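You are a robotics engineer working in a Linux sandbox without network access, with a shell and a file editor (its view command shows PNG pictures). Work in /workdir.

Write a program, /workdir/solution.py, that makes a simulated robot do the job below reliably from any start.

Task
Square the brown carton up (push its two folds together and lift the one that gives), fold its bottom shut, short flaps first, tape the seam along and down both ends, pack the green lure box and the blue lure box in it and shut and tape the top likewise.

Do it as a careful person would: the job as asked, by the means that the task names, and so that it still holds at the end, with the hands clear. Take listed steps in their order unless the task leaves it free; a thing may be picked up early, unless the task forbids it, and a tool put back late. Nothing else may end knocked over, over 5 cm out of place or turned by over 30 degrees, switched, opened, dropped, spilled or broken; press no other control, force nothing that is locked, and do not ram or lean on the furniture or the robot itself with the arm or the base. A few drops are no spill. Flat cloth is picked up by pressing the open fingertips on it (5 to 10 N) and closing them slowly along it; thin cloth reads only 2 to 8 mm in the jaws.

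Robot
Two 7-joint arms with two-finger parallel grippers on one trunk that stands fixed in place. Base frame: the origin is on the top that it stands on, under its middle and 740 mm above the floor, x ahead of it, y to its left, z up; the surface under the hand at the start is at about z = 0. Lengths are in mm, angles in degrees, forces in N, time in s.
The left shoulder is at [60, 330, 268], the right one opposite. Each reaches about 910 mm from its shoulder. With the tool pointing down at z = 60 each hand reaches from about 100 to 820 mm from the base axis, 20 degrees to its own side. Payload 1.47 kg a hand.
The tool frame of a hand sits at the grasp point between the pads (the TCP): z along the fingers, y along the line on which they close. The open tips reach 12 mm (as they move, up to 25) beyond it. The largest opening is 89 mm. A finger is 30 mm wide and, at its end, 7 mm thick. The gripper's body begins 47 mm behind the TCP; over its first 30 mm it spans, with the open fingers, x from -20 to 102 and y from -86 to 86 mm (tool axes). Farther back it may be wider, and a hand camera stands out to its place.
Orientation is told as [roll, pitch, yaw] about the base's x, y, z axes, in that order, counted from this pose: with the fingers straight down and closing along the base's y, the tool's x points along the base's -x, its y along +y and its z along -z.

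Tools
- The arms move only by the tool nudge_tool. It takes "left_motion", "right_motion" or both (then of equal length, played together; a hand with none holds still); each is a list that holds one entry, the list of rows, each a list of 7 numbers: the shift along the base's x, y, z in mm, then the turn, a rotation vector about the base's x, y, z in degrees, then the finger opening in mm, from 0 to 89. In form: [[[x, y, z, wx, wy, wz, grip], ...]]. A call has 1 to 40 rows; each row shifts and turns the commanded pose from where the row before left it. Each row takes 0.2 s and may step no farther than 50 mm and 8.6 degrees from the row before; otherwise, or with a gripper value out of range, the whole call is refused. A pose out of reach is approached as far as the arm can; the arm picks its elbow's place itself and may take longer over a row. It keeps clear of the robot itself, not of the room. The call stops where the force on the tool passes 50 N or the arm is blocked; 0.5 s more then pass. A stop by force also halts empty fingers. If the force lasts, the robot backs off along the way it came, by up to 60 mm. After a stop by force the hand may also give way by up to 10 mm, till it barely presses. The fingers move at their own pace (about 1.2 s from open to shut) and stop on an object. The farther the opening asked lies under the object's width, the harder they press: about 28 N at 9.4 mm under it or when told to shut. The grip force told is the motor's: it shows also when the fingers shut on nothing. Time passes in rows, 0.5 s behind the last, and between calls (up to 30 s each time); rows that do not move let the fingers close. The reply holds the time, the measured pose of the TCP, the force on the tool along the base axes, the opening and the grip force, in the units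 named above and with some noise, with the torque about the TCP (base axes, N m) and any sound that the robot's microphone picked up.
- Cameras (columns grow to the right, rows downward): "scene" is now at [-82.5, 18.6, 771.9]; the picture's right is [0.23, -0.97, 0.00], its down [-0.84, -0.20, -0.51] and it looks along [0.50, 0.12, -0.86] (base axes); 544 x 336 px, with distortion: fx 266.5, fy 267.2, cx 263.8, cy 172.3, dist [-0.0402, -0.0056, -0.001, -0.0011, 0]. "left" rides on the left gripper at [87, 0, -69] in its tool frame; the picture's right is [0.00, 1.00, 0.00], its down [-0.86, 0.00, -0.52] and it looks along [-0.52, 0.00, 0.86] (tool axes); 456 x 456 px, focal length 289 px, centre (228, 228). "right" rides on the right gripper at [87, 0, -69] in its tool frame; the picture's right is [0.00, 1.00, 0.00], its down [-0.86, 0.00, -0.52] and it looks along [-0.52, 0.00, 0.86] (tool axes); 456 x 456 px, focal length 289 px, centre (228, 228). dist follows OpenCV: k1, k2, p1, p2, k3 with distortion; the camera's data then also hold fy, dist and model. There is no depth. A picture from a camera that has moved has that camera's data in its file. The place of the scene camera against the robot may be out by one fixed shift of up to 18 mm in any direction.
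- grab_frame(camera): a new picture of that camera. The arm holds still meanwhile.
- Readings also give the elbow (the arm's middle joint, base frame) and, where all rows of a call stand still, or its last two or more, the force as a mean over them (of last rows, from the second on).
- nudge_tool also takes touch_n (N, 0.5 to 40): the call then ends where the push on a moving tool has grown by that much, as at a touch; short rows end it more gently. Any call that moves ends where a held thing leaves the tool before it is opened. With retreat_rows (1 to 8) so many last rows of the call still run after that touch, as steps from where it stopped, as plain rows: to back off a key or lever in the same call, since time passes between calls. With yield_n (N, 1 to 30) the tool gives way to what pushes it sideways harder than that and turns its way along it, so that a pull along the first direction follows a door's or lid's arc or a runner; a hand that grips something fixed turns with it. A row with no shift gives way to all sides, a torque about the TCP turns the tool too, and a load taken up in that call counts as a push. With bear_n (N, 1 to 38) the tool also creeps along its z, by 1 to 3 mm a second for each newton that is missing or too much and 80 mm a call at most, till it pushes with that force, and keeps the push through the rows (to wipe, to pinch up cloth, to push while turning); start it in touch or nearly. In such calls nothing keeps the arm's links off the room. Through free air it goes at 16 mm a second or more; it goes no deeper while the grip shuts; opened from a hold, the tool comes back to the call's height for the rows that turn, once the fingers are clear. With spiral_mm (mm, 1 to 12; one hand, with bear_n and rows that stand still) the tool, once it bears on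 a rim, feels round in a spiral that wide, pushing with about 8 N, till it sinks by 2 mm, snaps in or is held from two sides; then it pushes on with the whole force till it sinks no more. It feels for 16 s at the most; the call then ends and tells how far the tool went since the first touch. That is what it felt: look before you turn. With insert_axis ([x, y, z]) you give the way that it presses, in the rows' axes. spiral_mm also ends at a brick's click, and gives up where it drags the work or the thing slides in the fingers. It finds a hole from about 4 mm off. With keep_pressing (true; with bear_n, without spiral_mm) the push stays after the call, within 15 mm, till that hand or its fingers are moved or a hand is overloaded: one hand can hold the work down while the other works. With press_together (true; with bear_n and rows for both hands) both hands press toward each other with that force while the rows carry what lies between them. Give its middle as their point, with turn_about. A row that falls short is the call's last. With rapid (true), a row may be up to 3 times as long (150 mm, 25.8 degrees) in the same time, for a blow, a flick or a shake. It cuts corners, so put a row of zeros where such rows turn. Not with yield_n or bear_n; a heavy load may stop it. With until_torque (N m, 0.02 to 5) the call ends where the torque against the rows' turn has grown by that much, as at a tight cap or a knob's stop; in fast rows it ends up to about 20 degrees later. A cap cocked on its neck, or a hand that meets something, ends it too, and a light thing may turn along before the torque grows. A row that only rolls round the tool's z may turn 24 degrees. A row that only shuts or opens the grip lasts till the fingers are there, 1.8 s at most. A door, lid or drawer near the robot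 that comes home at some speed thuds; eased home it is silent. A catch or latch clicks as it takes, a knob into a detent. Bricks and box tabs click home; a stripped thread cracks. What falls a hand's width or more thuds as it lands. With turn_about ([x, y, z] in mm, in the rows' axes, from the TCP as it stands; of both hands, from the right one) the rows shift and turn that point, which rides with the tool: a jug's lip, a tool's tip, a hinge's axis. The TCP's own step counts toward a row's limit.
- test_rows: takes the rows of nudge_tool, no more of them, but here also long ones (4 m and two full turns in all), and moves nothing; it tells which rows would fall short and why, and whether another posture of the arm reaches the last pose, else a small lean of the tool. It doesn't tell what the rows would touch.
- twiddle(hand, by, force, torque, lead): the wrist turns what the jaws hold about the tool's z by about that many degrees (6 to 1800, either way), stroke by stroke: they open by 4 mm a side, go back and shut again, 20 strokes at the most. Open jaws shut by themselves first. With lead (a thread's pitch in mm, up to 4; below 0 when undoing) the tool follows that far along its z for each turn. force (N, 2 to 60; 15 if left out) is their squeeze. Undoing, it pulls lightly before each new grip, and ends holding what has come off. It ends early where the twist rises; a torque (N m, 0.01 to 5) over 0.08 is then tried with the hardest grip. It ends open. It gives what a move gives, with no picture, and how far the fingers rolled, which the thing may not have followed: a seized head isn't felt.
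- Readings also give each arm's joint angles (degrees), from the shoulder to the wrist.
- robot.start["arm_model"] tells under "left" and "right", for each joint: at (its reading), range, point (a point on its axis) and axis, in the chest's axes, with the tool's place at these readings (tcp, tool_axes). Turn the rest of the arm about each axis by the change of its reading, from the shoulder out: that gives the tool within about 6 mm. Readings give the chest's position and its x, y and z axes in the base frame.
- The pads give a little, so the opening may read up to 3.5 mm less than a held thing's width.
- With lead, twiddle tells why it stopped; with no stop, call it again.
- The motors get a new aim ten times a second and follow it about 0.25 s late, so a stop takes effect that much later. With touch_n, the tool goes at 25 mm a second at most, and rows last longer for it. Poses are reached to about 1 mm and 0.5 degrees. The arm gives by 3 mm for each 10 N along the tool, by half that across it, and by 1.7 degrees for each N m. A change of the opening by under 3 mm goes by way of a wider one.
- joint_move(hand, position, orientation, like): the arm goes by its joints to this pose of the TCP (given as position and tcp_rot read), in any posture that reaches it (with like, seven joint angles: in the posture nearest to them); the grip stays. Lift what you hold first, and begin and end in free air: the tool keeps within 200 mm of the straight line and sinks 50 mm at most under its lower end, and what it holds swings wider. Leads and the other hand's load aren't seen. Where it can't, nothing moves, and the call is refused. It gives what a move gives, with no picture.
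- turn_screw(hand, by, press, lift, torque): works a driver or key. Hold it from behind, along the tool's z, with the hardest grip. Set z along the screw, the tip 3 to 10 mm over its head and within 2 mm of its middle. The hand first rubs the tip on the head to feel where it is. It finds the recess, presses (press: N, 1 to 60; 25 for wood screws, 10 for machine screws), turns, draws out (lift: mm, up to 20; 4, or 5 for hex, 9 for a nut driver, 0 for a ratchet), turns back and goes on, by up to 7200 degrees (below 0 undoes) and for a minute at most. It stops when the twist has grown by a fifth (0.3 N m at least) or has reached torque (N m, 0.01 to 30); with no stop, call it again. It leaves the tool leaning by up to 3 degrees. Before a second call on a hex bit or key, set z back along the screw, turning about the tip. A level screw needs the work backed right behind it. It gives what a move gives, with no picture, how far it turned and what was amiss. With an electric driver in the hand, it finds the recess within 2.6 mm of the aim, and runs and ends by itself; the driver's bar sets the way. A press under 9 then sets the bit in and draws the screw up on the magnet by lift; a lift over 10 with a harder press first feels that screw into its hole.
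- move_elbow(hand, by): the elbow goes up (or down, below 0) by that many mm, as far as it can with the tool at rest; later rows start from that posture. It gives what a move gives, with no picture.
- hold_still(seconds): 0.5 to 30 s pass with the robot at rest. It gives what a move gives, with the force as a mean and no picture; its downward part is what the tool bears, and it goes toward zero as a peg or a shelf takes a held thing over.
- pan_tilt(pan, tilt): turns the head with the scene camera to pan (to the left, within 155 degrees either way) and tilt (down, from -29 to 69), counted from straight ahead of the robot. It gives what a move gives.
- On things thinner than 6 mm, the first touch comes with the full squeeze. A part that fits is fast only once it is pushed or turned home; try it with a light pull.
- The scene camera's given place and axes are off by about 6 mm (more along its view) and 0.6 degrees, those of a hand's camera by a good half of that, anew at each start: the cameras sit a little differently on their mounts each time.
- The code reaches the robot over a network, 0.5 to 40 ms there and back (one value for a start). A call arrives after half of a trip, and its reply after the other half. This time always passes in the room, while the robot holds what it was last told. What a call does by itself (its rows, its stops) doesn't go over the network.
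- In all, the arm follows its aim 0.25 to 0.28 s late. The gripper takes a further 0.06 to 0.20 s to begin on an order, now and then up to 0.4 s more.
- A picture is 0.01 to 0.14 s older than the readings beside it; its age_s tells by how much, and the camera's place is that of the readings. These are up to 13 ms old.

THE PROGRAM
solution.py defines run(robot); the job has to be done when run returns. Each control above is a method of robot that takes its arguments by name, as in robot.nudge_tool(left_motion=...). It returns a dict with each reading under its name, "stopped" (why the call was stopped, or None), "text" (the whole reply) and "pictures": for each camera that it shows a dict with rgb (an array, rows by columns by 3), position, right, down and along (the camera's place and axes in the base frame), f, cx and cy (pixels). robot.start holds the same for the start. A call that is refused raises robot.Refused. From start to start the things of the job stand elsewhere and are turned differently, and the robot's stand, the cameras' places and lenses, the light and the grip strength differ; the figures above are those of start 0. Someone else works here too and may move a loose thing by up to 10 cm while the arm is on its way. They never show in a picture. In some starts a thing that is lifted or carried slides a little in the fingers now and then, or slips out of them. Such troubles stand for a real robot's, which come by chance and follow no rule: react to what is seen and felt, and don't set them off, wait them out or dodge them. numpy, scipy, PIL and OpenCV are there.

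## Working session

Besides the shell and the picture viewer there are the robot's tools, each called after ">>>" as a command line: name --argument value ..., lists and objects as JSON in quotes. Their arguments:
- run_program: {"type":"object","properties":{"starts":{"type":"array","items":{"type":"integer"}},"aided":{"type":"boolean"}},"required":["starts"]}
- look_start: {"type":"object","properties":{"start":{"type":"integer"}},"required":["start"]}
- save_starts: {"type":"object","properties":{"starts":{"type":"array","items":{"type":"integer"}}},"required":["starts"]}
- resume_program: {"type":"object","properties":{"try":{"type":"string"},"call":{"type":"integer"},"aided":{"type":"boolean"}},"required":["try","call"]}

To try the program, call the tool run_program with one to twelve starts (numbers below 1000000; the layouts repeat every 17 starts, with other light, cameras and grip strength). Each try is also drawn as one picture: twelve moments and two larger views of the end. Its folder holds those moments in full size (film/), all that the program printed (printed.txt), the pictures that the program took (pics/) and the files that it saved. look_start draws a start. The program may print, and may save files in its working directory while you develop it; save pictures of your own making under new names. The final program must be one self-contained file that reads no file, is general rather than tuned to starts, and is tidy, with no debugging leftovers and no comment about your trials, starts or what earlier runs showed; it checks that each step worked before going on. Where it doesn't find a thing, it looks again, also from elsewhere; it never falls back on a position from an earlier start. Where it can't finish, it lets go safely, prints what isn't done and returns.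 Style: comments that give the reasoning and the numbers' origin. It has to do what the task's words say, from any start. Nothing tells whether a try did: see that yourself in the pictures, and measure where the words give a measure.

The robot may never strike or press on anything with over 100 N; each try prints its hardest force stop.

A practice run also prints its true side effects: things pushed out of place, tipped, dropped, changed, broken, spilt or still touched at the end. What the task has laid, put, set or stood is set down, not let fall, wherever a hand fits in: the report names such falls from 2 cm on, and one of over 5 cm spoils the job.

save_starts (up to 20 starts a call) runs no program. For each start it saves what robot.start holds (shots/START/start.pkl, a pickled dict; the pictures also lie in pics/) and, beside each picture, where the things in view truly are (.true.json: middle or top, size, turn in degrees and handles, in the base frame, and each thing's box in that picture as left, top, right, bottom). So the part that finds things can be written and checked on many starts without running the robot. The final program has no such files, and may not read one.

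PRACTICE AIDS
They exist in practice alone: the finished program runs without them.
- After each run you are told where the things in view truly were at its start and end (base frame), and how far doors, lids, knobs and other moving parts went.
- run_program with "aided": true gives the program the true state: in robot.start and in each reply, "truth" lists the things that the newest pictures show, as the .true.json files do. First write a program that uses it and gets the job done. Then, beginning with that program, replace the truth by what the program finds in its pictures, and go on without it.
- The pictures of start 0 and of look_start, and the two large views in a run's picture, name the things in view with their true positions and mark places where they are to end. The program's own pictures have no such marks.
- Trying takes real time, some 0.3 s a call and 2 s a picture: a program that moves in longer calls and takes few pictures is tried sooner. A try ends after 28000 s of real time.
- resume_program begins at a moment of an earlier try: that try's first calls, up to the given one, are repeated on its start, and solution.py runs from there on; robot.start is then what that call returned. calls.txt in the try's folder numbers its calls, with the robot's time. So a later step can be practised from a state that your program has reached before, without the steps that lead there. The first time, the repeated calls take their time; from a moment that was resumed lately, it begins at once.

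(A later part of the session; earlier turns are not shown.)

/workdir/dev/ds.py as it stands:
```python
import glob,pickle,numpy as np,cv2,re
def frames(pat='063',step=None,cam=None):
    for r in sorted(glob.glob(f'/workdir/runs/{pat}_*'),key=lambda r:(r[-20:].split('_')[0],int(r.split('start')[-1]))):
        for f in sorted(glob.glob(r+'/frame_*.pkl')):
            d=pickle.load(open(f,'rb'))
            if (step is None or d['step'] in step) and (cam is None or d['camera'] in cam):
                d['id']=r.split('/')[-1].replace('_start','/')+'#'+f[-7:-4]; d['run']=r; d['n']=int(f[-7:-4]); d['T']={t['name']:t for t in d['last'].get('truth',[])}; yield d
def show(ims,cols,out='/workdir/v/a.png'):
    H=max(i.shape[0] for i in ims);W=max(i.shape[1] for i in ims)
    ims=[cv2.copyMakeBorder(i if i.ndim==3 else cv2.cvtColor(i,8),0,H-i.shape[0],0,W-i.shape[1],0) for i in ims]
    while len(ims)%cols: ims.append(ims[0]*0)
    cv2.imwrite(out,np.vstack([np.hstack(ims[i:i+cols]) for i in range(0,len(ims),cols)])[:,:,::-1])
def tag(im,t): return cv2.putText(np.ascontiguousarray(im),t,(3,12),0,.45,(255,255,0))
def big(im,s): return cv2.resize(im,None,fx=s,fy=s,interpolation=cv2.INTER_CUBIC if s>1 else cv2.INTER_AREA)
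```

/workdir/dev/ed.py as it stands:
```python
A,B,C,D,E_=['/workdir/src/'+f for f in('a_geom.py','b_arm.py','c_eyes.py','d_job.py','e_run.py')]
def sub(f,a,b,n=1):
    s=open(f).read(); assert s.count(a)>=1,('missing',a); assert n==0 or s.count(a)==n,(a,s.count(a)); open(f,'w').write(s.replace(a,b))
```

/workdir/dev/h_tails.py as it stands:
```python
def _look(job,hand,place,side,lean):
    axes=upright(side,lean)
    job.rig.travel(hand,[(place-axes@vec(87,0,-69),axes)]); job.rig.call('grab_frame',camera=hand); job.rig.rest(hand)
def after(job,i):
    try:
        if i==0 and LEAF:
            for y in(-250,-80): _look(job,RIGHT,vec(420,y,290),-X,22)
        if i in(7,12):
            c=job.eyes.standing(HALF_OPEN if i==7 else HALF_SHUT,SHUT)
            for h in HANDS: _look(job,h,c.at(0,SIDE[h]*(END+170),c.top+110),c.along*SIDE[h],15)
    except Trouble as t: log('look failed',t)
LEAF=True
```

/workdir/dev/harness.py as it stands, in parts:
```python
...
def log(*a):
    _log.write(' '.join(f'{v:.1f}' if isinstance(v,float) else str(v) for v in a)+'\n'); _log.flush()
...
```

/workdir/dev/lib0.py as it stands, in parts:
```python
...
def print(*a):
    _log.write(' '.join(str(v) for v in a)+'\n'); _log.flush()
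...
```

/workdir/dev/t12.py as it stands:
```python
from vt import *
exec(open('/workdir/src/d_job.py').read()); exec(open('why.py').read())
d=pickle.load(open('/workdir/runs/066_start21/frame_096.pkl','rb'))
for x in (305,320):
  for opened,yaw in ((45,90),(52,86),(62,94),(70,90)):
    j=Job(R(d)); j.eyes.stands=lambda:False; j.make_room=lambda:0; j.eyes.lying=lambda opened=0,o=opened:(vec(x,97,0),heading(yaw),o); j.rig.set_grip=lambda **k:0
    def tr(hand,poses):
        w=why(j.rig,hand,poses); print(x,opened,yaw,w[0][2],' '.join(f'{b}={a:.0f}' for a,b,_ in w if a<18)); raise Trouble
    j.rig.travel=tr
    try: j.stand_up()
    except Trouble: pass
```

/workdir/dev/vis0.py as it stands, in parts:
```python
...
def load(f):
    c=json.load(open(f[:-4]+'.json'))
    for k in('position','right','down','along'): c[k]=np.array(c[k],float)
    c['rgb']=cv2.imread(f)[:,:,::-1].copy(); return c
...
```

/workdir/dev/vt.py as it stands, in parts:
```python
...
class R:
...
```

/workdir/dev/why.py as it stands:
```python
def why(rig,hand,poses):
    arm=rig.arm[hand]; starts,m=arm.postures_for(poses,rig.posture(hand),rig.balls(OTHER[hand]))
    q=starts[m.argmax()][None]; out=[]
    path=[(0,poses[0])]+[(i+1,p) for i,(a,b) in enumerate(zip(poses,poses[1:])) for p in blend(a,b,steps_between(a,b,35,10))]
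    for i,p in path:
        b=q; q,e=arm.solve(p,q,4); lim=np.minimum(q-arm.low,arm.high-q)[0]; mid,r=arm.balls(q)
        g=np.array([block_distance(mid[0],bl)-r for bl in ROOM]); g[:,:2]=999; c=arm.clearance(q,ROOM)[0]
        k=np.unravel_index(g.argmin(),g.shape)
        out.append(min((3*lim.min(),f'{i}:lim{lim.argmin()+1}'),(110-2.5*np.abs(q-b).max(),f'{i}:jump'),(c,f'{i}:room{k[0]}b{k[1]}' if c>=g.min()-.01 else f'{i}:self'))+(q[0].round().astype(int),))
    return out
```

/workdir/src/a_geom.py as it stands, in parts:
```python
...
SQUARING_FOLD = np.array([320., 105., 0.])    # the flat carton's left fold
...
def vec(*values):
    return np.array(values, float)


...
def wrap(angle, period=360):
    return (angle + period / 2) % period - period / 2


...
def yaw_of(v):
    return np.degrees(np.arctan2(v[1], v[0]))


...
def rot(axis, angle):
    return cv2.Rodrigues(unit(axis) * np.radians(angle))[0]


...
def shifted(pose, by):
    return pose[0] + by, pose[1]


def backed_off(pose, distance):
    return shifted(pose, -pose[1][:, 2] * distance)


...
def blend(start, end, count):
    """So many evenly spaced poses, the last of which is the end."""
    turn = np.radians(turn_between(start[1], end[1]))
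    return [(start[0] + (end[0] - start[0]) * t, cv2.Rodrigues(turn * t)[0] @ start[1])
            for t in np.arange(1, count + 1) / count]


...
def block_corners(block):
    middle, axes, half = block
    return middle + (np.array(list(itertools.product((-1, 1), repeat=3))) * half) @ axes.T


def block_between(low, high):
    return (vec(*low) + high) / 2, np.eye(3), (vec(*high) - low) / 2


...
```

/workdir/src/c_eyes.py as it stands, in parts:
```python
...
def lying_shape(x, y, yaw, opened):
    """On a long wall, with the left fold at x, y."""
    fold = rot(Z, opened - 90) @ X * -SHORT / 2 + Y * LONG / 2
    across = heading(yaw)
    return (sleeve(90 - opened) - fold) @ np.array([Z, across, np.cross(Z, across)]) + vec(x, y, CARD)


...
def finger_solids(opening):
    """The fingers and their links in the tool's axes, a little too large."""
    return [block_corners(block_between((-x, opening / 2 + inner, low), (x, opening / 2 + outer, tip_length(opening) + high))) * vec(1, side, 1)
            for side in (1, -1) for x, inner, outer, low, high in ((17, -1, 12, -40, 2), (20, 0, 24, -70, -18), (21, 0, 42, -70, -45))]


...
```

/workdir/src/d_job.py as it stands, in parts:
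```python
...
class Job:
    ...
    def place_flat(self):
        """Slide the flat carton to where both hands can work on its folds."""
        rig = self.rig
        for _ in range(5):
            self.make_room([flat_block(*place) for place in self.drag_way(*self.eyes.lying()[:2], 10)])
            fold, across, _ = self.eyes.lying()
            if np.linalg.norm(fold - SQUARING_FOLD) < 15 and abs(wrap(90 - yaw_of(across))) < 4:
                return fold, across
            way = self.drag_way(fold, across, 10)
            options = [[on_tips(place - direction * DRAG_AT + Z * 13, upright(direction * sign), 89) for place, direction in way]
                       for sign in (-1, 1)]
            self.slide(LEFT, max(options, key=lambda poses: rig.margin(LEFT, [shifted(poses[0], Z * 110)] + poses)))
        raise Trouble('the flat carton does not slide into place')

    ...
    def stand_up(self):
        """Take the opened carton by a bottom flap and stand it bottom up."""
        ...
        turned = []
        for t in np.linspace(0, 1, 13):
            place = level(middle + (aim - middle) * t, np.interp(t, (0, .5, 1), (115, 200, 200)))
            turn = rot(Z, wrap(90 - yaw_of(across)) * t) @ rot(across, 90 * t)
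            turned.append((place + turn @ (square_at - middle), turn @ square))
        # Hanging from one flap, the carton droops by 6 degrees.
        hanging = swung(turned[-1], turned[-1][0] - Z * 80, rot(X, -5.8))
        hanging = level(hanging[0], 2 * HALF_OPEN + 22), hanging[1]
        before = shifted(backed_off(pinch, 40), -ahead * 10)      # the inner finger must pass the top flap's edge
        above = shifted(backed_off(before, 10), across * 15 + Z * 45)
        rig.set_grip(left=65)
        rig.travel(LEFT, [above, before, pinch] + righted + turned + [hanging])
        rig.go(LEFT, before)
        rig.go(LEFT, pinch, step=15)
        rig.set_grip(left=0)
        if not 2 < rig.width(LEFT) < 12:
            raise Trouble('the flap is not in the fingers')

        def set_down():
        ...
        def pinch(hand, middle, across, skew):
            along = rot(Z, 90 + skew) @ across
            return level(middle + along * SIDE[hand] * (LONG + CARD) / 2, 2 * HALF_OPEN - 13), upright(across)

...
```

```bash
cd /workdir/dev; python3 - <<'E'
from ed import *
sub(D,"""        before = shifted(backed_off(pinch, 40), -ahead * 10)      # the inner finger must pass the top flap's edge
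        above = shifted(backed_off(before, 10), across * 15 + Z * 45)
""","""        # It comes down behind the top flap's edge, more steeply so that its wrist keeps off the head's mast.
        before = pinch[0] - ahead * 33 + Z * 12, rot(pinch[1][:, 1], 12) @ pinch[1]
        above = shifted(before, across * 20 + Z * 75)
""")
sub(D,"""            if np.linalg.norm(fold - SQUARING_FOLD) < 15 and abs(wrap(90 - yaw_of(across))) < 4:""",
"""            if np.linalg.norm(fold - SQUARING_FOLD) < 12 and abs(wrap(90 - yaw_of(across))) < 3:""")
E
sed -i 's/w=why(j.rig,hand,poses);/w=why(j.rig,hand,poses); print(poses[1][1][:,2].round(2)*100,end="");/' t12.py; python3 t12.py | cut -c1-250; grep -h "find_lying" ../runs/066_*/log.txt | awk '$NF+0>30' | cut -c1-70 | uniq -w22 | head -20
```

```text
[ 68.  39. -62.]305 45 90 [ 98  -3   2 140 -37  83 106] 0:room9b14=-42 1:room9b14=-42 1:room9b14=-41 1:room9b14=-40 2:room9b14=-9
[ 71.  34. -62.]305 52 86 [ 21 -51  79 148   2  67  65] 0:room9b15=-60 1:room9b15=-53 1:room9b15=-47 1:room9b15=-40 2:room9b14=-53 2:room9b14=-26 3:room9b14=-25 4:room9b14=-15 5:room9b14=12 8:self=4 9:lim4=11 9:lim4=15
[ 66.  39. -65.]305 62 94 [ 53 -12  46 143 -30  80 103] 0:room9b15=-39 1:room9b14=-37 1:room9b14=-32 1:room9b14=-27 2:room9b15=3
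[ 68.  25. -69.]305 70 90 [  13 -116   75  150   49   95   25] 0:room9b15=-51 1:room9b15=-53 1:room9b15=-55 1:room9b15=-57 2:room9b14=-50 2:room9b14=-41 3:room9b14=-41 4:room9b14=-40 5:room9b14=-22 6:room9b14=-2 7:self=4 8:self=-19 9:self=-10 9:self=
[ 68.  39. -62.]320 45 90 [ 96  -3   1 141 -39  82 105] 0:room9b14=-29 1:room9b14=-28 1:room9b14=-27 1:room9b14=-26 2:room9b14=5
[ 71.  34. -62.]320 52 86 [ 35 -23  63 148 -26  71  89] 0:room9b15=-48 1:room9b15=-50 1:room9b15=-47 1:room9b15=-40 2:room9b15=-11 8:self=12
[ 66.  39. -65.]320 62 94 [ 53 -12  43 143 -32  79 102] 0:room9b15=-27 1:room9b15=-25 1:room9b15=-21 1:room9b15=-16 2:room9b15=15
[ 68.  25. -69.]320 70 90 [ 44 -38  53 155 -17  66  87] 0:room9b15=-36 1:room9b15=-38 1:room9b15=-40 1:room9b15=-42 2:room9b15=-4 8:lim4=16
   > find_lying (0.93 [330.  104.7   0. ] y90.7 66.28)
   > find_lying (0.79 [419.2  -5.8   0. ] y7.6 81.23)
   > find_lying (0.95 [318.1  88.3   0. ] y90.1 53.63)
   > find_lying (0.93 [322.7 102.1   0. ] y87.2 54.85)
   > find_lying (0.76 [517.3  -1.6   0. ] y5.1 38.90)
   > find_lying (0.88 [323.1  93.    0. ] y87.9 64.34)
   > find_lying (0.77 [422.9  -5.6   0. ] y7.1 80.92)
   > find_lying (0.92 [317.8  96.    0. ] y89.8 62.50)
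   > find_lying (0.95 [373.8 144.1   0. ] y72.1 32.32)
   > find_lying (0.75 [486.5  -4.2   0. ] y4.8 46.09)
   > find_lying (0.96 [309.8 113.9   0. ] y90.0 64.69)
   > find_lying (0.95 [309.7 113.9   0. ] y90.1 64.67)
   > find_lying (0.96 [309.9 113.9   0. ] y90.0 64.77)
   > find_lying (0.81 [306.  113.4   0. ] y93.2 73.67)
```

```bash
cd /workdir/dev; sed -i 's/rot(pinch\[1\]\[:, 1\], 12)/rot(pinch[1][:, 1], -12)/' ../src/d_job.py;  python3 t12.py | cut -c1-250
```

```text
[ 33.  50. -80.]305 45 90 [ 89  -4  -1 135 -21  81  91] 
[ 36.  48. -80.]305 52 86 [ 90 -10  -1 140 -22  81  89] 2:room9b14=17 2:room9b15=15 3:room9b15=12 4:room9b15=11 5:room9b15=14 8:lim4=16
[ 29.  47. -83.]305 62 94 [ 43 -14  41 138 -12  79  85] 
[ 33.  32. -89.]305 70 90 [ 93 -24  -6 148 -23  77  94] 
[ 33.  50. -80.]320 45 90 [ 87  -4  -2 135 -22  80  90] 
[ 36.  48. -80.]320 52 86 [ 89 -10  -2 140 -24  81  87] 8:lim4=17
[ 29.  47. -83.]320 62 94 [ 89 -10  -5 138 -21  81  92] 
[ 33.  32. -89.]320 70 90 [ 92 -24  -8 148 -25  76  92] 
```

```bash
cd /workdir/dev; cat > t13.py <<'E'
from vt import *
exec(open('/workdir/src/d_job.py').read())
from scipy.spatial import cKDTree
d=pickle.load(open('/workdir/runs/066_start21/frame_096.pkl','rb'))
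def fill(c,n=7):
    t=np.linspace(0,1,n); c=np.array(c).reshape(2,2,2,3)
    w=np.stack([1-t,t],1); return np.einsum('ai,bj,ck,ijkd->abcd',w,w,w,c).reshape(-1,3)
for opened in (40,52,62,72):
    j=Job(R(d)); j.eyes.stands=lambda:False; j.make_room=lambda:0; j.eyes.lying=lambda opened=0,o=opened:(vec(320,97,0),Y,o); j.rig.set_grip=lambda **k:0
    tree=cKDTree(np.vstack([fill(p,40) for p in lying_shape(320,97,90,opened)]))
    def tr(hand,poses):
        out=[]
        for p in [poses[0]]+blend(poses[0],poses[1],5)+blend(poses[1],poses[2],5):
            f=np.vstack([fill(s) for s in finger_solids(65)])@p[1].T+p[0]
            cam=fill(block_corners(block_between((-20,-20,-90),(102,20,-47))))@p[1].T+p[0]
            out.append(f'{tree.query(f)[0].min():.0f}/{tree.query(cam)[0].min():.0f}')
        print(opened,*out); raise Trouble
    j.rig.travel=tr
    try: j.stand_up()
    except Trouble: pass
E
python3 t13.py; echo "LEAF=False" > h_noleaf.py; ./b 0 99 0 h_tails.py h_noleaf.py
```

```text
40 27/87 15/73 12/58 12/43 17/28 23/14 19/11 16/9 13/8 10/6 9/4
52 20/80 12/65 12/51 12/36 17/21 26/9 22/5 19/2 17/1 14/1 13/1
62 16/78 11/64 12/49 12/34 19/20 26/9 23/5 20/3 17/2 15/2 13/1
72 9/81 9/67 12/53 15/38 20/24 25/11 21/7 18/5 14/3 12/2 10/2
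ok
```

>>> run_program --starts '[18,19,21,23,26,27,28,30,31,32]' --aided true

```text
start 18: the program ran to its end; ended at 911 s after 501 calls; force stops 0; side effects: none; picture: runs/067_start18/film.png
truly, at the start (base frame, mm): green lure box middle [79.0, 181.0, 16.0], turned 120.0 degrees; brown carton inside top [190.0, -74.0, 79.0], turned -63.0 degrees; blue lure box middle [270.0, 210.0, 16.0], turned -160.0 degrees; carton leaflet middle [569.0, -143.0, 133.0], turned -90.0 degrees; red sock middle [437.0, 363.0, 22.0]; brown carton right top flap middle [377.0, -186.0, 4.0], turned to -0.0 degrees (shut 90.0, open 0.0); teal t-shirt middle [626.0, -580.0, 39.0]; shirt basket middle [622.0, -576.0, 35.0], turned -90.0 degrees; brown carton back top flap middle [364.0, -153.0, 11.0], turned to 0.0 degrees (shut 90.0, open 0.0); blue wiping cloth middle [624.0, 318.0, 21.0]; brown carton back wall middle [292.0, -190.0, 11.0], turned to 178.0 degrees (shut 90.0, open 0.0); yellow wiping cloth middle [581.0, 176.0, 22.0]; washing basket middle [622.0, 264.0, 25.0], turned -90.0 degrees; brown carton back bottom flap middle [220.0, -227.0, 11.0], turned to 0.0 degrees (shut 90.0, open 0.0); red tape gun middle [214.0, -524.0, 29.0], turned 13.0 degrees; red sock middle [420.0, -670.0, 24.0]
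truly, at the end (base frame, mm): brown carton middle [345.0, -25.0, 45.0], turned -104.0 degrees; red tape gun middle [218.0, -531.0, 29.0], turned 12.0 degrees; red sock middle [437.0, 363.0, 22.0]; red sock middle [420.0, -670.0, 24.0]; teal t-shirt middle [626.0, -580.0, 39.0]; shirt basket middle [622.0, -576.0, 35.0], turned -90.0 degrees; brown carton left wall middle [297.0, 99.0, 45.0], turned to 87.4 degrees (shut 90.0, open 0.0)
truly, parts that move: brown carton right top flap turns from 90 (shut) to 0 (open) degrees: -0 at the start, -0 to 94.3 on the way, 89.7 at the end; brown carton back top flap turns from 90 (shut) to 0 (open) degrees: 0 at the start, -1.2 to 90.3 on the way, 90 at the end; brown carton back wall turns from 90 (shut) to 0 (open) degrees: 178 at the start, 50 to 178 on the way, 92.6 at the end; brown carton back bottom flap turns from 90 (shut) to 0 (open) degrees: 0 at the start, -1.2 to 90.3 on the way, 90 at the end; brown carton front bottom flap turns from 90 (shut) to 0 (open) degrees: 0 at the start, 0 to 90.3 on the way, 90 at the end; brown carton left bottom flap turns from 90 (shut) to 0 (open) degrees: 0 at the start, -6 to 144.3 on the way, 89.7 at the end; brown carton left wall turns from 90 (shut) to 0 (open) degrees: 2 at the start, 2 to 130 on the way, 87.4 at the end; brown carton front top flap turns from 90 (shut) to 0 (open) degrees: 0 at the start, -2.8 to 90.3 on the way, 90 at the end
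Could not pack the blue lure box: the fingers landed on something beside the blue lure box.
Could not pack the blue lure box: stopped in row 4 (left hand): the held thing left the tool; the commanded pose is now the measured one.
Could not fold the top: the right hand finds nothing firm to press on.
The carton is packed and taped.

start 19: the program ran to its end; ended at 836 s after 463 calls; force stops 0; side effects: none; picture: runs/067_start19/film.png
truly, at the start (base frame, mm): green lure box middle [273.0, 93.0, 16.0], turned -157.0 degrees; brown carton inside top [87.0, -77.0, 79.0], turned -90.0 degrees; blue lure box middle [276.0, 251.0, 16.0], turned -31.0 degrees; yellow wiping cloth middle [581.0, 176.0, 22.0]; red sock middle [437.0, 363.0, 22.0]; washing basket middle [622.0, 264.0, 25.0], turned -90.0 degrees; carton leaflet middle [620.0, -151.0, 133.0], turned -90.0 degrees; blue wiping cloth middle [623.0, 319.0, 21.0]; brown carton back top flap middle [206.0, -227.0, 11.0], turned to 0.0 degrees (shut 90.0, open 0.0); brown carton front top flap middle [206.0, -77.0, 2.0], turned to 0.0 degrees (shut 90.0, open 0.0); brown carton left top flap middle [202.0, -42.0, 8.0], turned to 0.0 degrees (shut 90.0, open 0.0); brown carton back wall middle [125.0, -227.0, 11.0], turned to 178.0 degrees (shut 90.0, open 0.0); brown carton left wall middle [125.0, -42.0, 8.0], turned to 2.0 degrees (shut 90.0, open 0.0)
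truly, at the end (base frame, mm): brown carton middle [373.0, -24.0, 45.0], turned -90.0 degrees; red tape gun middle [177.0, -489.0, 29.0], turned 11.0 degrees; red sock middle [437.0, 363.0, 22.0]; red sock middle [421.0, -670.0, 24.0]; teal t-shirt middle [626.0, -579.0, 39.0]; shirt basket middle [622.0, -576.0, 35.0], turned -90.0 degrees
truly, parts that move: brown carton back top flap turns from 90 (shut) to 0 (open) degrees: 0 at the start, 0 to 90.3 on the way, 90 at the end; brown carton front top flap turns from 90 (shut) to 0 (open) degrees: 0 at the start, -2.9 to 90.3 on the way, 90 at the end; brown carton left top flap turns from 90 (shut) to 0 (open) degrees: 0 at the start, 0 to 95.3 on the way, 89.7 at the end; brown carton back wall turns from 90 (shut) to 0 (open) degrees: 178 at the start, 48.8 to 178 on the way, 92.1 at the end; brown carton left wall turns from 90 (shut) to 0 (open) degrees: 2 at the start, 2 to 131.2 on the way, 87.9 at the end; brown carton right top flap turns from 90 (shut) to 0 (open) degrees: -0 at the start, -0 to 90 on the way, 89.7 at the end; brown carton left bottom flap turns from 90 (shut) to 0 (open) degrees: 0 at the start, -5.8 to 145.7 on the way, 89.7 at the end; brown carton front bottom flap turns from 90 (shut) to 0 (open) degrees: 0 at the start, 0 to 90.3 on the way, 90 at the end
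The carton is packed and taped.

start 21: the program ran to its end; ended at 538 s after 315 calls; force stops 0; side effects: none; picture: runs/067_start21/film.png
truly, at the start (base frame, mm): green lure box middle [215.0, 125.0, 16.0], turned -12.0 degrees; brown carton inside top [177.0, -76.0, 79.0], turned -80.0 degrees; blue lure box middle [106.0, 224.0, 16.0], turned 7.0 degrees; carton leaflet middle [551.0, -158.0, 133.0], turned -83.0 degrees; red sock middle [437.0, 363.0, 22.0]; brown carton front top flap middle [294.0, -56.0, 2.0], turned to 0.0 degrees (shut 90.0, open 0.0); brown carton left top flap middle [284.0, -22.0, 8.0], turned to 0.0 degrees (shut 90.0, open 0.0); yellow wiping cloth middle [581.0, 176.0, 22.0]; brown carton back top flap middle [319.0, -203.0, 11.0], turned to 0.0 degrees (shut 90.0, open 0.0); brown carton left wall middle [208.0, -35.0, 8.0], turned to 2.0 degrees (shut 90.0, open 0.0); washing basket middle [622.0, 264.0, 25.0], turned -90.0 degrees; blue wiping cloth middle [623.0, 319.0, 21.0]; brown carton back wall middle [239.0, -217.0, 11.0], turned to 178.0 degrees (shut 90.0, open 0.0); brown carton left bottom flap middle [131.0, -48.0, 8.0], turned to 0.0 degrees (shut 90.0, open 0.0); brown carton front bottom flap middle [133.0, -83.0, 2.0], turned to 0.0 degrees (shut 90.0, open 0.0); brown carton back bottom flap middle [159.0, -231.0, 11.0], turned to 0.0 degrees (shut 90.0, open 0.0)
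truly, at the end (base frame, mm): brown carton middle [236.0, -26.0, 119.0], turned -89.0 degrees; green lure box middle [72.0, 120.0, 16.0], turned 0.0 degrees; brown carton inside top [313.0, -25.0, 156.0], turned -89.0 degrees; blue lure box middle [106.0, 224.0, 16.0], turned 7.0 degrees; red tape gun middle [229.0, -516.0, 29.0], turned 16.0 degrees; red sock middle [437.0, 363.0, 22.0]; brown carton right bottom flap middle [314.0, -140.0, 196.0], turned to -0.6 degrees (shut 90.0, open 0.0); red sock middle [421.0, -670.0, 24.0]; brown carton left bottom flap middle [312.0, 85.0, 196.0], turned to -1.4 degrees (shut 90.0, open 0.0); brown carton right wall middle [314.0, -140.0, 119.0], turned to 87.7 degrees (shut 90.0, open 0.0); brown carton left wall middle [312.0, 84.0, 119.0], turned to 87.7 degrees (shut 90.0, open 0.0); teal t-shirt middle [626.0, -579.0, 39.0]; shirt basket middle [622.0, -576.0, 35.0], turned -90.0 degrees
truly, parts that move: brown carton front top flap turns from 90 (shut) to 0 (open) degrees: 0 at the start, -1.5 to 0.8 on the way, 0.5 at the end; brown carton left top flap turns from 90 (shut) to 0 (open) degrees: 0 at the start, 0 to 0.4 on the way, 0.3 at the end; brown carton back top flap turns from 90 (shut) to 0 (open) degrees: 0 at the start, 0 to 1.7 on the way, 1.1 at the end; brown carton left wall turns from 90 (shut) to 0 (open) degrees: 2 at the start, 2 to 130.6 on the way, 87.7 at the end; brown carton back wall turns from 90 (shut) to 0 (open) degrees: 178 at the start, 49.4 to 178 on the way, 92.3 at the end; brown carton left bottom flap turns from 90 (shut) to 0 (open) degrees: 0 at the start, -5.9 to 2 on the way, -1.4 at the end; brown carton front bottom flap turns from 90 (shut) to 0 (open) degrees: 0 at the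 start, 0 to 109.9 on the way, 65.6 at the end; brown carton back bottom flap turns from 90 (shut) to 0 (open) degrees: 0 at the start, -1.1 to 113.7 on the way, 68.1 at the end
Could not tape the bottom: the left hand finds nothing firm to press on.
Could not tape the bottom: the left hand finds nothing firm to press on.
Could not tape the bottom: the left hand finds nothing firm to press on.
Could not tape the bottom: the left hand finds nothing firm to press on.
Could not tape the bottom: the left hand finds nothing firm to press on.
Not done: tape the bottom; turn the carton over; pack the green lure box; pack the blue lure box; fold the top; tape the top; put the tape gun back

start 23: the program ran to its end; ended at 802 s after 444 calls; force stops 0; side effects: none; picture: runs/067_start23/film.png
truly, at the start (base frame, mm): green lure box middle [229.0, 78.0, 16.0], turned -177.0 degrees; brown carton inside top [194.0, -87.0, 79.0], turned -88.0 degrees; blue lure box middle [218.0, 293.0, 16.0], turned -147.0 degrees; carton leaflet middle [576.0, -157.0, 133.0], turned -81.0 degrees; red sock middle [437.0, 363.0, 22.0]; yellow wiping cloth middle [581.0, 176.0, 22.0]; washing basket middle [622.0, 264.0, 25.0], turned -90.0 degrees; blue wiping cloth middle [624.0, 318.0, 21.0]; brown carton back top flap middle [318.0, -232.0, 11.0], turned to 0.0 degrees (shut 90.0, open 0.0); brown carton front top flap middle [312.0, -82.0, 2.0], turned to 0.0 degrees (shut 90.0, open 0.0); brown carton left top flap middle [307.0, -47.0, 8.0], turned to 0.0 degrees (shut 90.0, open 0.0); brown carton back wall middle [237.0, -236.0, 11.0], turned to 178.0 degrees (shut 90.0, open 0.0); brown carton left wall middle [229.0, -51.0, 8.0], turned to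 2.0 degrees (shut 90.0, open 0.0); brown carton back bottom flap middle [156.0, -239.0, 11.0], turned to 0.0 degrees (shut 90.0, open 0.0); brown carton front bottom flap middle [149.0, -89.0, 2.0], turned to 0.0 degrees (shut 90.0, open 0.0); brown carton left bottom flap middle [152.0, -54.0, 8.0], turned to 0.0 degrees (shut 90.0, open 0.0)
truly, at the end (base frame, mm): brown carton middle [375.0, -29.0, 45.0], turned -90.0 degrees; red tape gun middle [184.0, -486.0, 29.0], turned -12.0 degrees; red sock middle [437.0, 363.0, 22.0]; red sock middle [420.0, -670.0, 24.0]; teal t-shirt middle [626.0, -580.0, 39.0]; shirt basket middle [622.0, -576.0, 35.0], turned -90.0 degrees
truly, parts that move: brown carton back top flap turns from 90 (shut) to 0 (open) degrees: 0 at the start, 0 to 90.3 on the way, 90 at the end; brown carton front top flap turns from 90 (shut) to 0 (open) degrees: 0 at the start, -1.4 to 90.3 on the way, 90 at the end; brown carton left top flap turns from 90 (shut) to 0 (open) degrees: 0 at the start, 0 to 95.7 on the way, 89.7 at the end; brown carton back wall turns from 90 (shut) to 0 (open) degrees: 178 at the start, 48.6 to 178 on the way, 92.3 at the end; brown carton left wall turns from 90 (shut) to 0 (open) degrees: 2 at the start, 2 to 131.4 on the way, 87.7 at the end; brown carton back bottom flap turns from 90 (shut) to 0 (open) degrees: 0 at the start, -1.3 to 90.3 on the way, 90 at the end; brown carton front bottom flap turns from 90 (shut) to 0 (open) degrees: 0 at the start, 0 to 90.3 on the way, 90 at the end; brown carton left bottom flap turns from 90 (shut) to 0 (open) degrees: 0 at the start, -6.2 to 144.5 on the way, 89.7 at the end
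The carton is packed and taped.

start 26: the program ran to its end; ended at 875 s after 492 calls; force stops 1, the hardest at 50 N; side effects: none; picture: runs/067_start26/film.png
truly, at the start (base frame, mm): green lure box middle [262.0, 151.0, 16.0], turned 1.0 degrees; brown carton inside top [112.0, -154.0, 79.0], turned -100.0 degrees; blue lure box middle [255.0, 330.0, 16.0], turned -124.0 degrees; carton leaflet middle [574.0, -167.0, 133.0], turned -93.0 degrees; red sock middle [437.0, 363.0, 22.0]; yellow wiping cloth middle [581.0, 176.0, 22.0]; brown carton left top flap middle [231.0, -140.0, 8.0], turned to 0.0 degrees (shut 90.0, open 0.0); brown carton front top flap middle [228.0, -175.0, 2.0], turned to 0.0 degrees (shut 90.0, open 0.0); washing basket middle [622.0, 264.0, 25.0], turned -90.0 degrees; blue wiping cloth middle [623.0, 319.0, 21.0]; brown carton left wall middle [154.0, -126.0, 8.0], turned to 2.0 degrees (shut 90.0, open 0.0); brown carton back top flap middle [202.0, -323.0, 11.0], turned to 0.0 degrees (shut 90.0, open 0.0); brown carton left bottom flap middle [78.0, -112.0, 8.0], turned to 0.0 degrees (shut 90.0, open 0.0); brown carton back wall middle [122.0, -308.0, 11.0], turned to 178.0 degrees (shut 90.0, open 0.0); brown carton front bottom flap middle [68.0, -146.0, 2.0], turned to 0.0 degrees (shut 90.0, open 0.0)
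truly, at the end (base frame, mm): brown carton middle [380.0, -27.0, 45.0], turned -89.0 degrees; red tape gun middle [194.0, -515.0, 29.0], turned -5.0 degrees; red sock middle [437.0, 363.0, 22.0]; red sock middle [421.0, -670.0, 24.0]; teal t-shirt middle [626.0, -579.0, 39.0]; shirt basket middle [622.0, -576.0, 35.0], turned -90.0 degrees
truly, parts that move: brown carton left top flap turns from 90 (shut) to 0 (open) degrees: 0 at the start, 0 to 95.1 on the way, 89.7 at the end; brown carton front top flap turns from 90 (shut) to 0 (open) degrees: 0 at the start, -2.5 to 90.3 on the way, 90 at the end; brown carton left wall turns from 90 (shut) to 0 (open) degrees: 2 at the start, 2 to 130.3 on the way, 87.4 at the end; brown carton back top flap turns from 90 (shut) to 0 (open) degrees: 0 at the start, -1 to 90.3 on the way, 90 at the end; brown carton left bottom flap turns from 90 (shut) to 0 (open) degrees: 0 at the start, -6.2 to 143.5 on the way, 89.7 at the end; brown carton back wall turns from 90 (shut) to 0 (open) degrees: 178 at the start, 49.7 to 178 on the way, 92.6 at the end; brown carton front bottom flap turns from 90 (shut) to 0 (open) degrees: 0 at the start, 0 to 90.3 on the way, 90 at the end; brown carton back bottom flap turns from 90 (shut) to 0 (open) degrees: 0 at the start, -1.3 to 90.3 on the way, 90 at the end
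Could not square the carton up: stopped in row 6 (left hand): the force on the tool passed its limit at 50 N (the readings are from after the stop); the commanded pose is now the measured one.
Could not tape the bottom: stopped in row 11 (right hand): the held thing left the tool; the commanded pose is now the measured one.
The carton is packed and taped.

start 27: the program ran to its end; ended at 524 s after 304 calls; force stops 0; side effects: none; picture: runs/067_start27/film.png
truly, at the start (base frame, mm): green lure box middle [239.0, 184.0, 16.0], turned 12.0 degrees; brown carton inside top [93.0, -15.0, 79.0], turned -86.0 degrees; blue lure box middle [215.0, 334.0, 16.0], turned 152.0 degrees; carton leaflet middle [584.0, -113.0, 133.0], turned -91.0 degrees; teal t-shirt middle [626.0, -530.0, 39.0]; shirt basket middle [622.0, -526.0, 35.0], turned -90.0 degrees; red sock middle [420.0, -620.0, 24.0]; red tape gun middle [187.0, -471.0, 29.0], turned 7.0 degrees; brown carton back top flap middle [221.0, -156.0, 11.0], turned to 0.0 degrees (shut 90.0, open 0.0)
truly, at the end (base frame, mm): brown carton middle [227.0, -24.0, 119.0], turned -88.0 degrees; green lure box middle [160.0, 202.0, 16.0], turned 12.0 degrees; brown carton inside top [304.0, -21.0, 156.0], turned -88.0 degrees; blue lure box middle [215.0, 334.0, 16.0], turned 152.0 degrees; red tape gun middle [272.0, -514.0, 29.0], turned 15.0 degrees; red sock middle [437.0, 413.0, 22.0]; red sock middle [420.0, -620.0, 24.0]; brown carton right bottom flap middle [307.0, -137.0, 196.0], turned to -0.4 degrees (shut 90.0, open 0.0); brown carton left bottom flap middle [300.0, 88.0, 196.0], turned to -1.4 degrees (shut 90.0, open 0.0); brown carton right wall middle [308.0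, -136.0, 119.0], turned to 87.4 degrees (shut 90.0, open 0.0); brown carton left wall middle [300.0, 87.0, 119.0], turned to 87.4 degrees (shut 90.0, open 0.0); teal t-shirt middle [626.0, -530.0, 39.0]; shirt basket middle [622.0, -526.0, 35.0], turned -90.0 degrees
truly, parts that move: brown carton back top flap turns from 90 (shut) to 0 (open) degrees: 0 at the start, 0 to 2.2 on the way, 1.3 at the end; brown carton front top flap turns from 90 (shut) to 0 (open) degrees: 0 at the start, -0.9 to 0.8 on the way, 0 at the end; brown carton left top flap turns from 90 (shut) to 0 (open) degrees: 0 at the start, 0 to 0.4 on the way, 0.3 at the end; brown carton back wall turns from 90 (shut) to 0 (open) degrees: 178 at the start, 49.5 to 178 on the way, 92.6 at the end; brown carton left wall turns from 90 (shut) to 0 (open) degrees: 2 at the start, 2 to 130.4 on the way, 87.4 at the end; brown carton back bottom flap turns from 90 (shut) to 0 (open) degrees: 0 at the start, 0 to 109.3 on the way, 65.2 at the end; brown carton front bottom flap turns from 90 (shut) to 0 (open) degrees: 0 at the start, 0 to 111 on the way, 66.3 at the end; brown carton left bottom flap turns from 90 (shut) to 0 (open) degrees: 0 at the start, -6.4 to 0.3 on the way, -1.4 at the end
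Could not slide the carton into place and set the head camera: the fingers landed on something beside the green lure box.
Could not tape the bottom: the left hand finds nothing firm to press on.
Could not tape the bottom: the left hand finds nothing firm to press on.
Could not tape the bottom: the left hand finds nothing firm to press on.
Could not tape the bottom: the left hand finds nothing firm to press on.
Could not tape the bottom: the left hand finds nothing firm to press on.
Not done: tape the bottom; turn the carton over; pack the green lure box; pack the blue lure box; fold the top; tape the top; put the tape gun back

start 28: the program ran to its end; ended at 720 s after 392 calls; force stops 1, the hardest at 50 N; side effects: none; picture: runs/067_start28/film.png
truly, at the start (base frame, mm): green lure box middle [227.0, 159.0, 16.0], turned 157.0 degrees; brown carton inside top [112.0, -88.0, 79.0], turned -114.0 degrees; blue lure box middle [273.0, 327.0, 16.0], turned 38.0 degrees; carton leaflet middle [565.0, -162.0, 133.0], turned -87.0 degrees; red sock middle [437.0, 363.0, 22.0]; blue wiping cloth middle [624.0, 318.0, 21.0]; yellow wiping cloth middle [581.0, 176.0, 22.0]; washing basket middle [622.0, 264.0, 25.0], turned -90.0 degrees; brown carton left top flap middle [231.0, -103.0, 8.0], turned to 0.0 degrees (shut 90.0, open 0.0); brown carton front top flap middle [220.0, -136.0, 2.0], turned to 0.0 degrees (shut 90.0, open 0.0); brown carton left wall middle [160.0, -71.0, 8.0], turned to 2.0 degrees (shut 90.0, open 0.0); brown carton back top flap middle [159.0, -273.0, 11.0], turned to 0.0 degrees (shut 90.0, open 0.0); brown carton left bottom flap middle [90.0, -40.0, 8.0], turned to 0.0 degrees (shut 90.0, open 0.0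)
truly, at the end (base frame, mm): brown carton middle [329.0, -57.0, 45.0], turned -106.0 degrees; green lure box middle [253.0, -33.0, 23.0], turned 103.0 degrees; brown carton inside top [255.0, -36.0, 8.0], turned -106.0 degrees; blue lure box middle [255.0, -41.0, 55.0], turned 103.0 degrees; red tape gun middle [272.0, -493.0, 29.0], turned 11.0 degrees; red sock middle [437.0, 363.0, 22.0]; red sock middle [420.0, -670.0, 24.0]; teal t-shirt middle [626.0, -580.0, 39.0]; shirt basket middle [622.0, -576.0, 35.0], turned -90.0 degrees; brown carton right top flap middle [232.0, -116.0, 104.0], turned to 58.4 degrees (shut 90.0, open 0.0)
truly, parts that move: brown carton left top flap turns from 90 (shut) to 0 (open) degrees: 0 at the start, 0 to 94.7 on the way, 87.6 at the end; brown carton front top flap turns from 90 (shut) to 0 (open) degrees: 0 at the start, -2.6 to 29.7 on the way, 9 at the end; brown carton left wall turns from 90 (shut) to 0 (open) degrees: 2 at the start, 2 to 131.6 on the way, 87.4 at the end; brown carton back top flap turns from 90 (shut) to 0 (open) degrees: 0 at the start, -0.2 to 3.7 on the way, 0.1 at the end; brown carton left bottom flap turns from 90 (shut) to 0 (open) degrees: 0 at the start, -5.9 to 144 on the way, 89.7 at the end; brown carton right top flap turns from 90 (shut) to 0 (open) degrees: -0 at the start, -0 to 79.7 on the way, 58.4 at the end; brown carton front bottom flap turns from 90 (shut) to 0 (open) degrees: 0 at the start, 0 to 90.3 on the way, 90 at the end; brown carton back wall turns from 90 (shut) to 0 (open) degrees: 178 at the start, 48.4 to 178 on the way, 92.6 at the end
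Could not slide the carton into place and set the head camera: the flat carton does not slide into place.
Could not fold the top: the right hand finds nothing firm to press on.
Could not fold the top: stopped in row 12 (right hand): the force on the tool passed its limit at 50 N (the readings are from after the stop); the commanded pose is now the measured one.
Could not fold the top: the right hand cannot reach [ 243. -205.  240.].
Could not fold the top: the right hand cannot reach [ 243. -205.  240.].
Could not fold the top: the right hand cannot reach [ 243. -205.  240.].
Not done: fold the top; tape the top; put the tape gun back

start 30: the program ran to its end; ended at 831 s after 458 calls; force stops 0; side effects: none; picture: runs/067_start30/film.png
truly, at the start (base frame, mm): green lure box middle [299.0, 163.0, 16.0], turned 111.0 degrees; brown carton inside top [121.0, -77.0, 79.0], turned -73.0 degrees; blue lure box middle [111.0, 149.0, 16.0], turned -171.0 degrees; red sock middle [437.0, 313.0, 22.0]; blue wiping cloth middle [624.0, 268.0, 21.0]; washing basket middle [622.0, 214.0, 25.0], turned -90.0 degrees; yellow wiping cloth middle [581.0, 126.0, 22.0]; carton leaflet middle [583.0, -216.0, 133.0], turned -82.0 degrees; brown carton back top flap middle [279.0, -184.0, 11.0], turned to 0.0 degrees (shut 90.0, open 0.0); brown carton front top flap middle [234.0, -41.0, 2.0], turned to 0.0 degrees (shut 90.0, open 0.0); brown carton left top flap middle [220.0, -9.0, 8.0], turned to 0.0 degrees (shut 90.0, open 0.0); brown carton back wall middle [202.0, -209.0, 11.0], turned to 178.0 degrees (shut 90.0, open 0.0); brown carton left wall middle [146.0, -32.0, 8.0], turned to 2.0 degrees (shut 90.0, open 0.0); brown carton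 back bottom flap middle [124.0, -233.0, 11.0], turned to 0.0 degrees (shut 90.0, open 0.0); brown carton front bottom flap middle [79.0, -90.0, 2.0], turned to 0.0 degrees (shut 90.0, open 0.0); brown carton left bottom flap middle [72.0, -55.0, 8.0], turned to 0.0 degrees (shut 90.0, open 0.0)
truly, at the end (base frame, mm): brown carton middle [376.0, -29.0, 45.0], turned -89.0 degrees; red tape gun middle [205.0, -563.0, 29.0], turned 31.0 degrees; red sock middle [437.0, 313.0, 22.0]; red sock middle [420.0, -720.0, 24.0]; carton leaflet middle [583.0, -216.0, 133.0], turned -82.0 degrees; teal t-shirt middle [626.0, -630.0, 39.0]
truly, parts that move: brown carton back top flap turns from 90 (shut) to 0 (open) degrees: 0 at the start, -0.5 to 90.3 on the way, 90 at the end; brown carton front top flap turns from 90 (shut) to 0 (open) degrees: 0 at the start, -3 to 90.3 on the way, 90 at the end; brown carton left top flap turns from 90 (shut) to 0 (open) degrees: 0 at the start, 0 to 94.6 on the way, 89.7 at the end; brown carton back wall turns from 90 (shut) to 0 (open) degrees: 178 at the start, 48.4 to 178 on the way, 92.6 at the end; brown carton left wall turns from 90 (shut) to 0 (open) degrees: 2 at the start, 2 to 131.6 on the way, 87.4 at the end; brown carton back bottom flap turns from 90 (shut) to 0 (open) degrees: 0 at the start, -1.3 to 90.3 on the way, 90 at the end; brown carton front bottom flap turns from 90 (shut) to 0 (open) degrees: 0 at the start, 0 to 90.3 on the way, 90 at the end; brown carton left bottom flap turns from 90 (shut) to 0 (open) degrees: 0 at the start, -6 to 147.2 on the way, 89.7 at the end
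The carton is packed and taped.

start 31: the program ran to its end; ended at 829 s after 450 calls; force stops 0; side effects: none; picture: runs/067_start31/film.png
truly, at the start (base frame, mm): green lure box middle [220.0, 101.0, 16.0], turned -159.0 degrees; brown carton inside top [92.0, -118.0, 79.0], turned -103.0 degrees; blue lure box middle [291.0, 314.0, 16.0], turned -31.0 degrees; carton leaflet middle [589.0, -160.0, 133.0], turned -94.0 degrees; yellow wiping cloth middle [581.0, 176.0, 22.0]; red sock middle [437.0, 363.0, 22.0]; washing basket middle [622.0, 264.0, 25.0], turned -90.0 degrees; blue wiping cloth middle [624.0, 318.0, 21.0]; brown carton left top flap middle [211.0, -110.0, 8.0], turned to 0.0 degrees (shut 90.0, open 0.0); brown carton front top flap middle [207.0, -145.0, 2.0], turned to 0.0 degrees (shut 90.0, open 0.0); brown carton left wall middle [136.0, -92.0, 8.0], turned to 2.0 degrees (shut 90.0, open 0.0); brown carton back top flap middle [174.0, -291.0, 11.0], turned to 0.0 degrees (shut 90.0, open 0.0)
truly, at the end (base frame, mm): brown carton middle [377.0, -28.0, 45.0], turned -91.0 degrees; red tape gun middle [198.0, -486.0, 29.0], turned -13.0 degrees; red sock middle [437.0, 363.0, 22.0]; red sock middle [420.0, -670.0, 24.0]; teal t-shirt middle [626.0, -580.0, 39.0]; shirt basket middle [622.0, -576.0, 35.0], turned -90.0 degrees
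truly, parts that move: brown carton left top flap turns from 90 (shut) to 0 (open) degrees: 0 at the start, 0 to 95.3 on the way, 89.7 at the end; brown carton front top flap turns from 90 (shut) to 0 (open) degrees: 0 at the start, -1.7 to 90.3 on the way, 90 at the end; brown carton left wall turns from 90 (shut) to 0 (open) degrees: 2 at the start, 2 to 130.9 on the way, 87.4 at the end; brown carton back top flap turns from 90 (shut) to 0 (open) degrees: 0 at the start, -0.6 to 90.3 on the way, 90 at the end; brown carton right top flap turns from 90 (shut) to 0 (open) degrees: -0 at the start, -0 to 90 on the way, 89.7 at the end; brown carton left bottom flap turns from 90 (shut) to 0 (open) degrees: 0 at the start, -6 to 147.3 on the way, 89.7 at the end; brown carton front bottom flap turns from 90 (shut) to 0 (open) degrees: 0 at the start, 0 to 90.3 on the way, 90 at the end; brown carton back wall turns from 90 (shut) to 0 (open) degrees: 178 at the start, 49.1 to 178 on the way, 92.6 at the end
The carton is packed and taped.

start 32: the program ran to its end; ended at 854 s after 476 calls; force stops 0; side effects: none; picture: runs/067_start32/film.png
truly, at the start (base frame, mm): green lure box middle [254.0, 130.0, 16.0], turned 178.0 degrees; brown carton inside top [122.0, -149.0, 79.0], turned -98.0 degrees; blue lure box middle [240.0, 268.0, 16.0], turned 136.0 degrees; carton leaflet middle [610.0, -163.0, 133.0], turned -94.0 degrees; brown carton back top flap middle [217.0, -315.0, 11.0], turned to 0.0 degrees (shut 90.0, open 0.0); brown carton front top flap middle [239.0, -167.0, 2.0], turned to 0.0 degrees (shut 90.0, open 0.0); brown carton left top flap middle [240.0, -131.0, 8.0], turned to 0.0 degrees (shut 90.0, open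 0.0); yellow wiping cloth middle [581.0, 176.0, 22.0]; brown carton back wall middle [136.0, -303.0, 11.0], turned to 178.0 degrees (shut 90.0, open 0.0); brown carton left wall middle [164.0, -120.0, 8.0], turned to 2.0 degrees (shut 90.0, open 0.0); red sock middle [437.0, 363.0, 22.0]; red tape gun middle [189.0, -530.0, 29.0], turned 20.0 degrees; washing basket middle [622.0, 264.0, 25.0], turned -90.0 degrees; teal t-shirt middle [626.0, -579.0, 39.0]; shirt basket middle [622.0, -576.0, 35.0], turned -90.0 degrees; blue wiping cloth middle [623.0, 319.0, 21.0]
truly, at the end (base frame, mm): brown carton middle [379.0, -24.0, 45.0], turned -89.0 degrees; red tape gun middle [187.0, -534.0, 29.0], turned 19.0 degrees; red sock middle [437.0, 363.0, 22.0]; red sock middle [421.0, -670.0, 24.0]; teal t-shirt middle [626.0, -579.0, 39.0]; shirt basket middle [622.0, -576.0, 35.0], turned -90.0 degrees
truly, parts that move: brown carton back top flap turns from 90 (shut) to 0 (open) degrees: 0 at the start, 0 to 90.3 on the way, 90 at the end; brown carton front top flap turns from 90 (shut) to 0 (open) degrees: 0 at the start, -3.1 to 90.3 on the way, 90 at the end; brown carton left top flap turns from 90 (shut) to 0 (open) degrees: 0 at the start, 0 to 94.9 on the way, 89.7 at the end; brown carton back wall turns from 90 (shut) to 0 (open) degrees: 178 at the start, 49.5 to 178 on the way, 92.4 at the end; brown carton left wall turns from 90 (shut) to 0 (open) degrees: 2 at the start, 2 to 130.5 on the way, 87.6 at the end; brown carton left bottom flap turns from 90 (shut) to 0 (open) degrees: 0 at the start, -6 to 146.3 on the way, 89.7 at the end; brown carton front bottom flap turns from 90 (shut) to 0 (open) degrees: 0 at the start, 0 to 90.3 on the way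, 90 at the end; brown carton back bottom flap turns from 90 (shut) to 0 (open) degrees: 0 at the start, -1.3 to 90.3 on the way, 90 at the end
The carton is packed and taped.
```

```bash
cd /workdir; cat > dev/lg <<'E'
#!/bin/bash
# lg batch/start from to
r=/workdir/runs/${1%/*}_start${1#*/}/log.txt
awk -v a=$2 -v b=$3 '/^#/{n=substr($1,2)+0} n>=a&&n<=b' $r | if [ -z "$ALL" ]; then sed 's/blue@[^ ]* //; s/green@[^ ]* //; s/redt@[^ ]*//'; else cat; fi | sed 's/ \["(.*//; s/nudge //; s/  */ /g' | cut -c1-${W:-150}
E
chmod +x dev/lg; cd dev; ./sm 067 | grep -v ": $"; for s in 21 27 19 23 26; do awk '/^===== 5/{p=1} /^===== 6/{p=0} p' ../runs/067_start$s/log.txt | grep ">" ; echo; done
```

```text
    [10 #310] the fingers landed on something beside the blue lure box ["('pack the 
    [10 #328] stopped in row 4 (left hand): the held thing left the tool; the comman
    [11 #369] the right hand finds nothing firm to press on ['rig.press(RIGHT, -Z, H
    [7 #155] the left hand finds nothing firm to press on ["('fold the long bottom  (again) (again) (again) (again)
    [2 #54] stopped in row 6 (left hand): the force on the tool passed its limit a
    [7 #159] stopped in row 11 (right hand): the held thing left the tool; the comm
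    [1 #17] the fingers landed on something beside the green lure box ['fold, acro
    [7 #144] the left hand finds nothing firm to press on ["('fold the long bottom  (again) (again) (again) (again)
    [1 #74] the flat carton does not slide into place ['fold, across = self.place_
    [11 #347] the right hand finds nothing firm to press on ['rig.press(RIGHT, -Z, H
    [11 #366] stopped in row 12 (right hand): the force on the tool passed its limit
    [11 #374] the right hand cannot reach [ 243. -205.  240.] ['rig.travel(RIGHT, [s (again) (again)
   > find_standing (0.91 299.39 -40.40 88.95 6.06 27.75 -0.12 0.00)

   > find_standing (0.89 300.23 -41.00 88.72 6.25 29.09 -0.10 -0.03)

   > find_standing (0.93 299.95 -36.06 89.15 0.68 2.91 0.12 -0.63)
   > find_standing (0.92 300.54 -34.99 88.68 0.52 65.86 0.52 0.05)

   > find_standing (0.94 298.83 -37.29 90.01 1.27 1.56 -0.39 -0.06)
   > find_standing (0.94 299.54 -34.10 90.25 0.63 119.88 -0.28 0.15)

   > find_standing (0.93 300.03 -36.06 90.05 1.19 1.28 -0.35 -1.94)
   > find_standing (0.94 300.33 -31.97 88.48 0.81 72.76 -0.39 -1.18)
```

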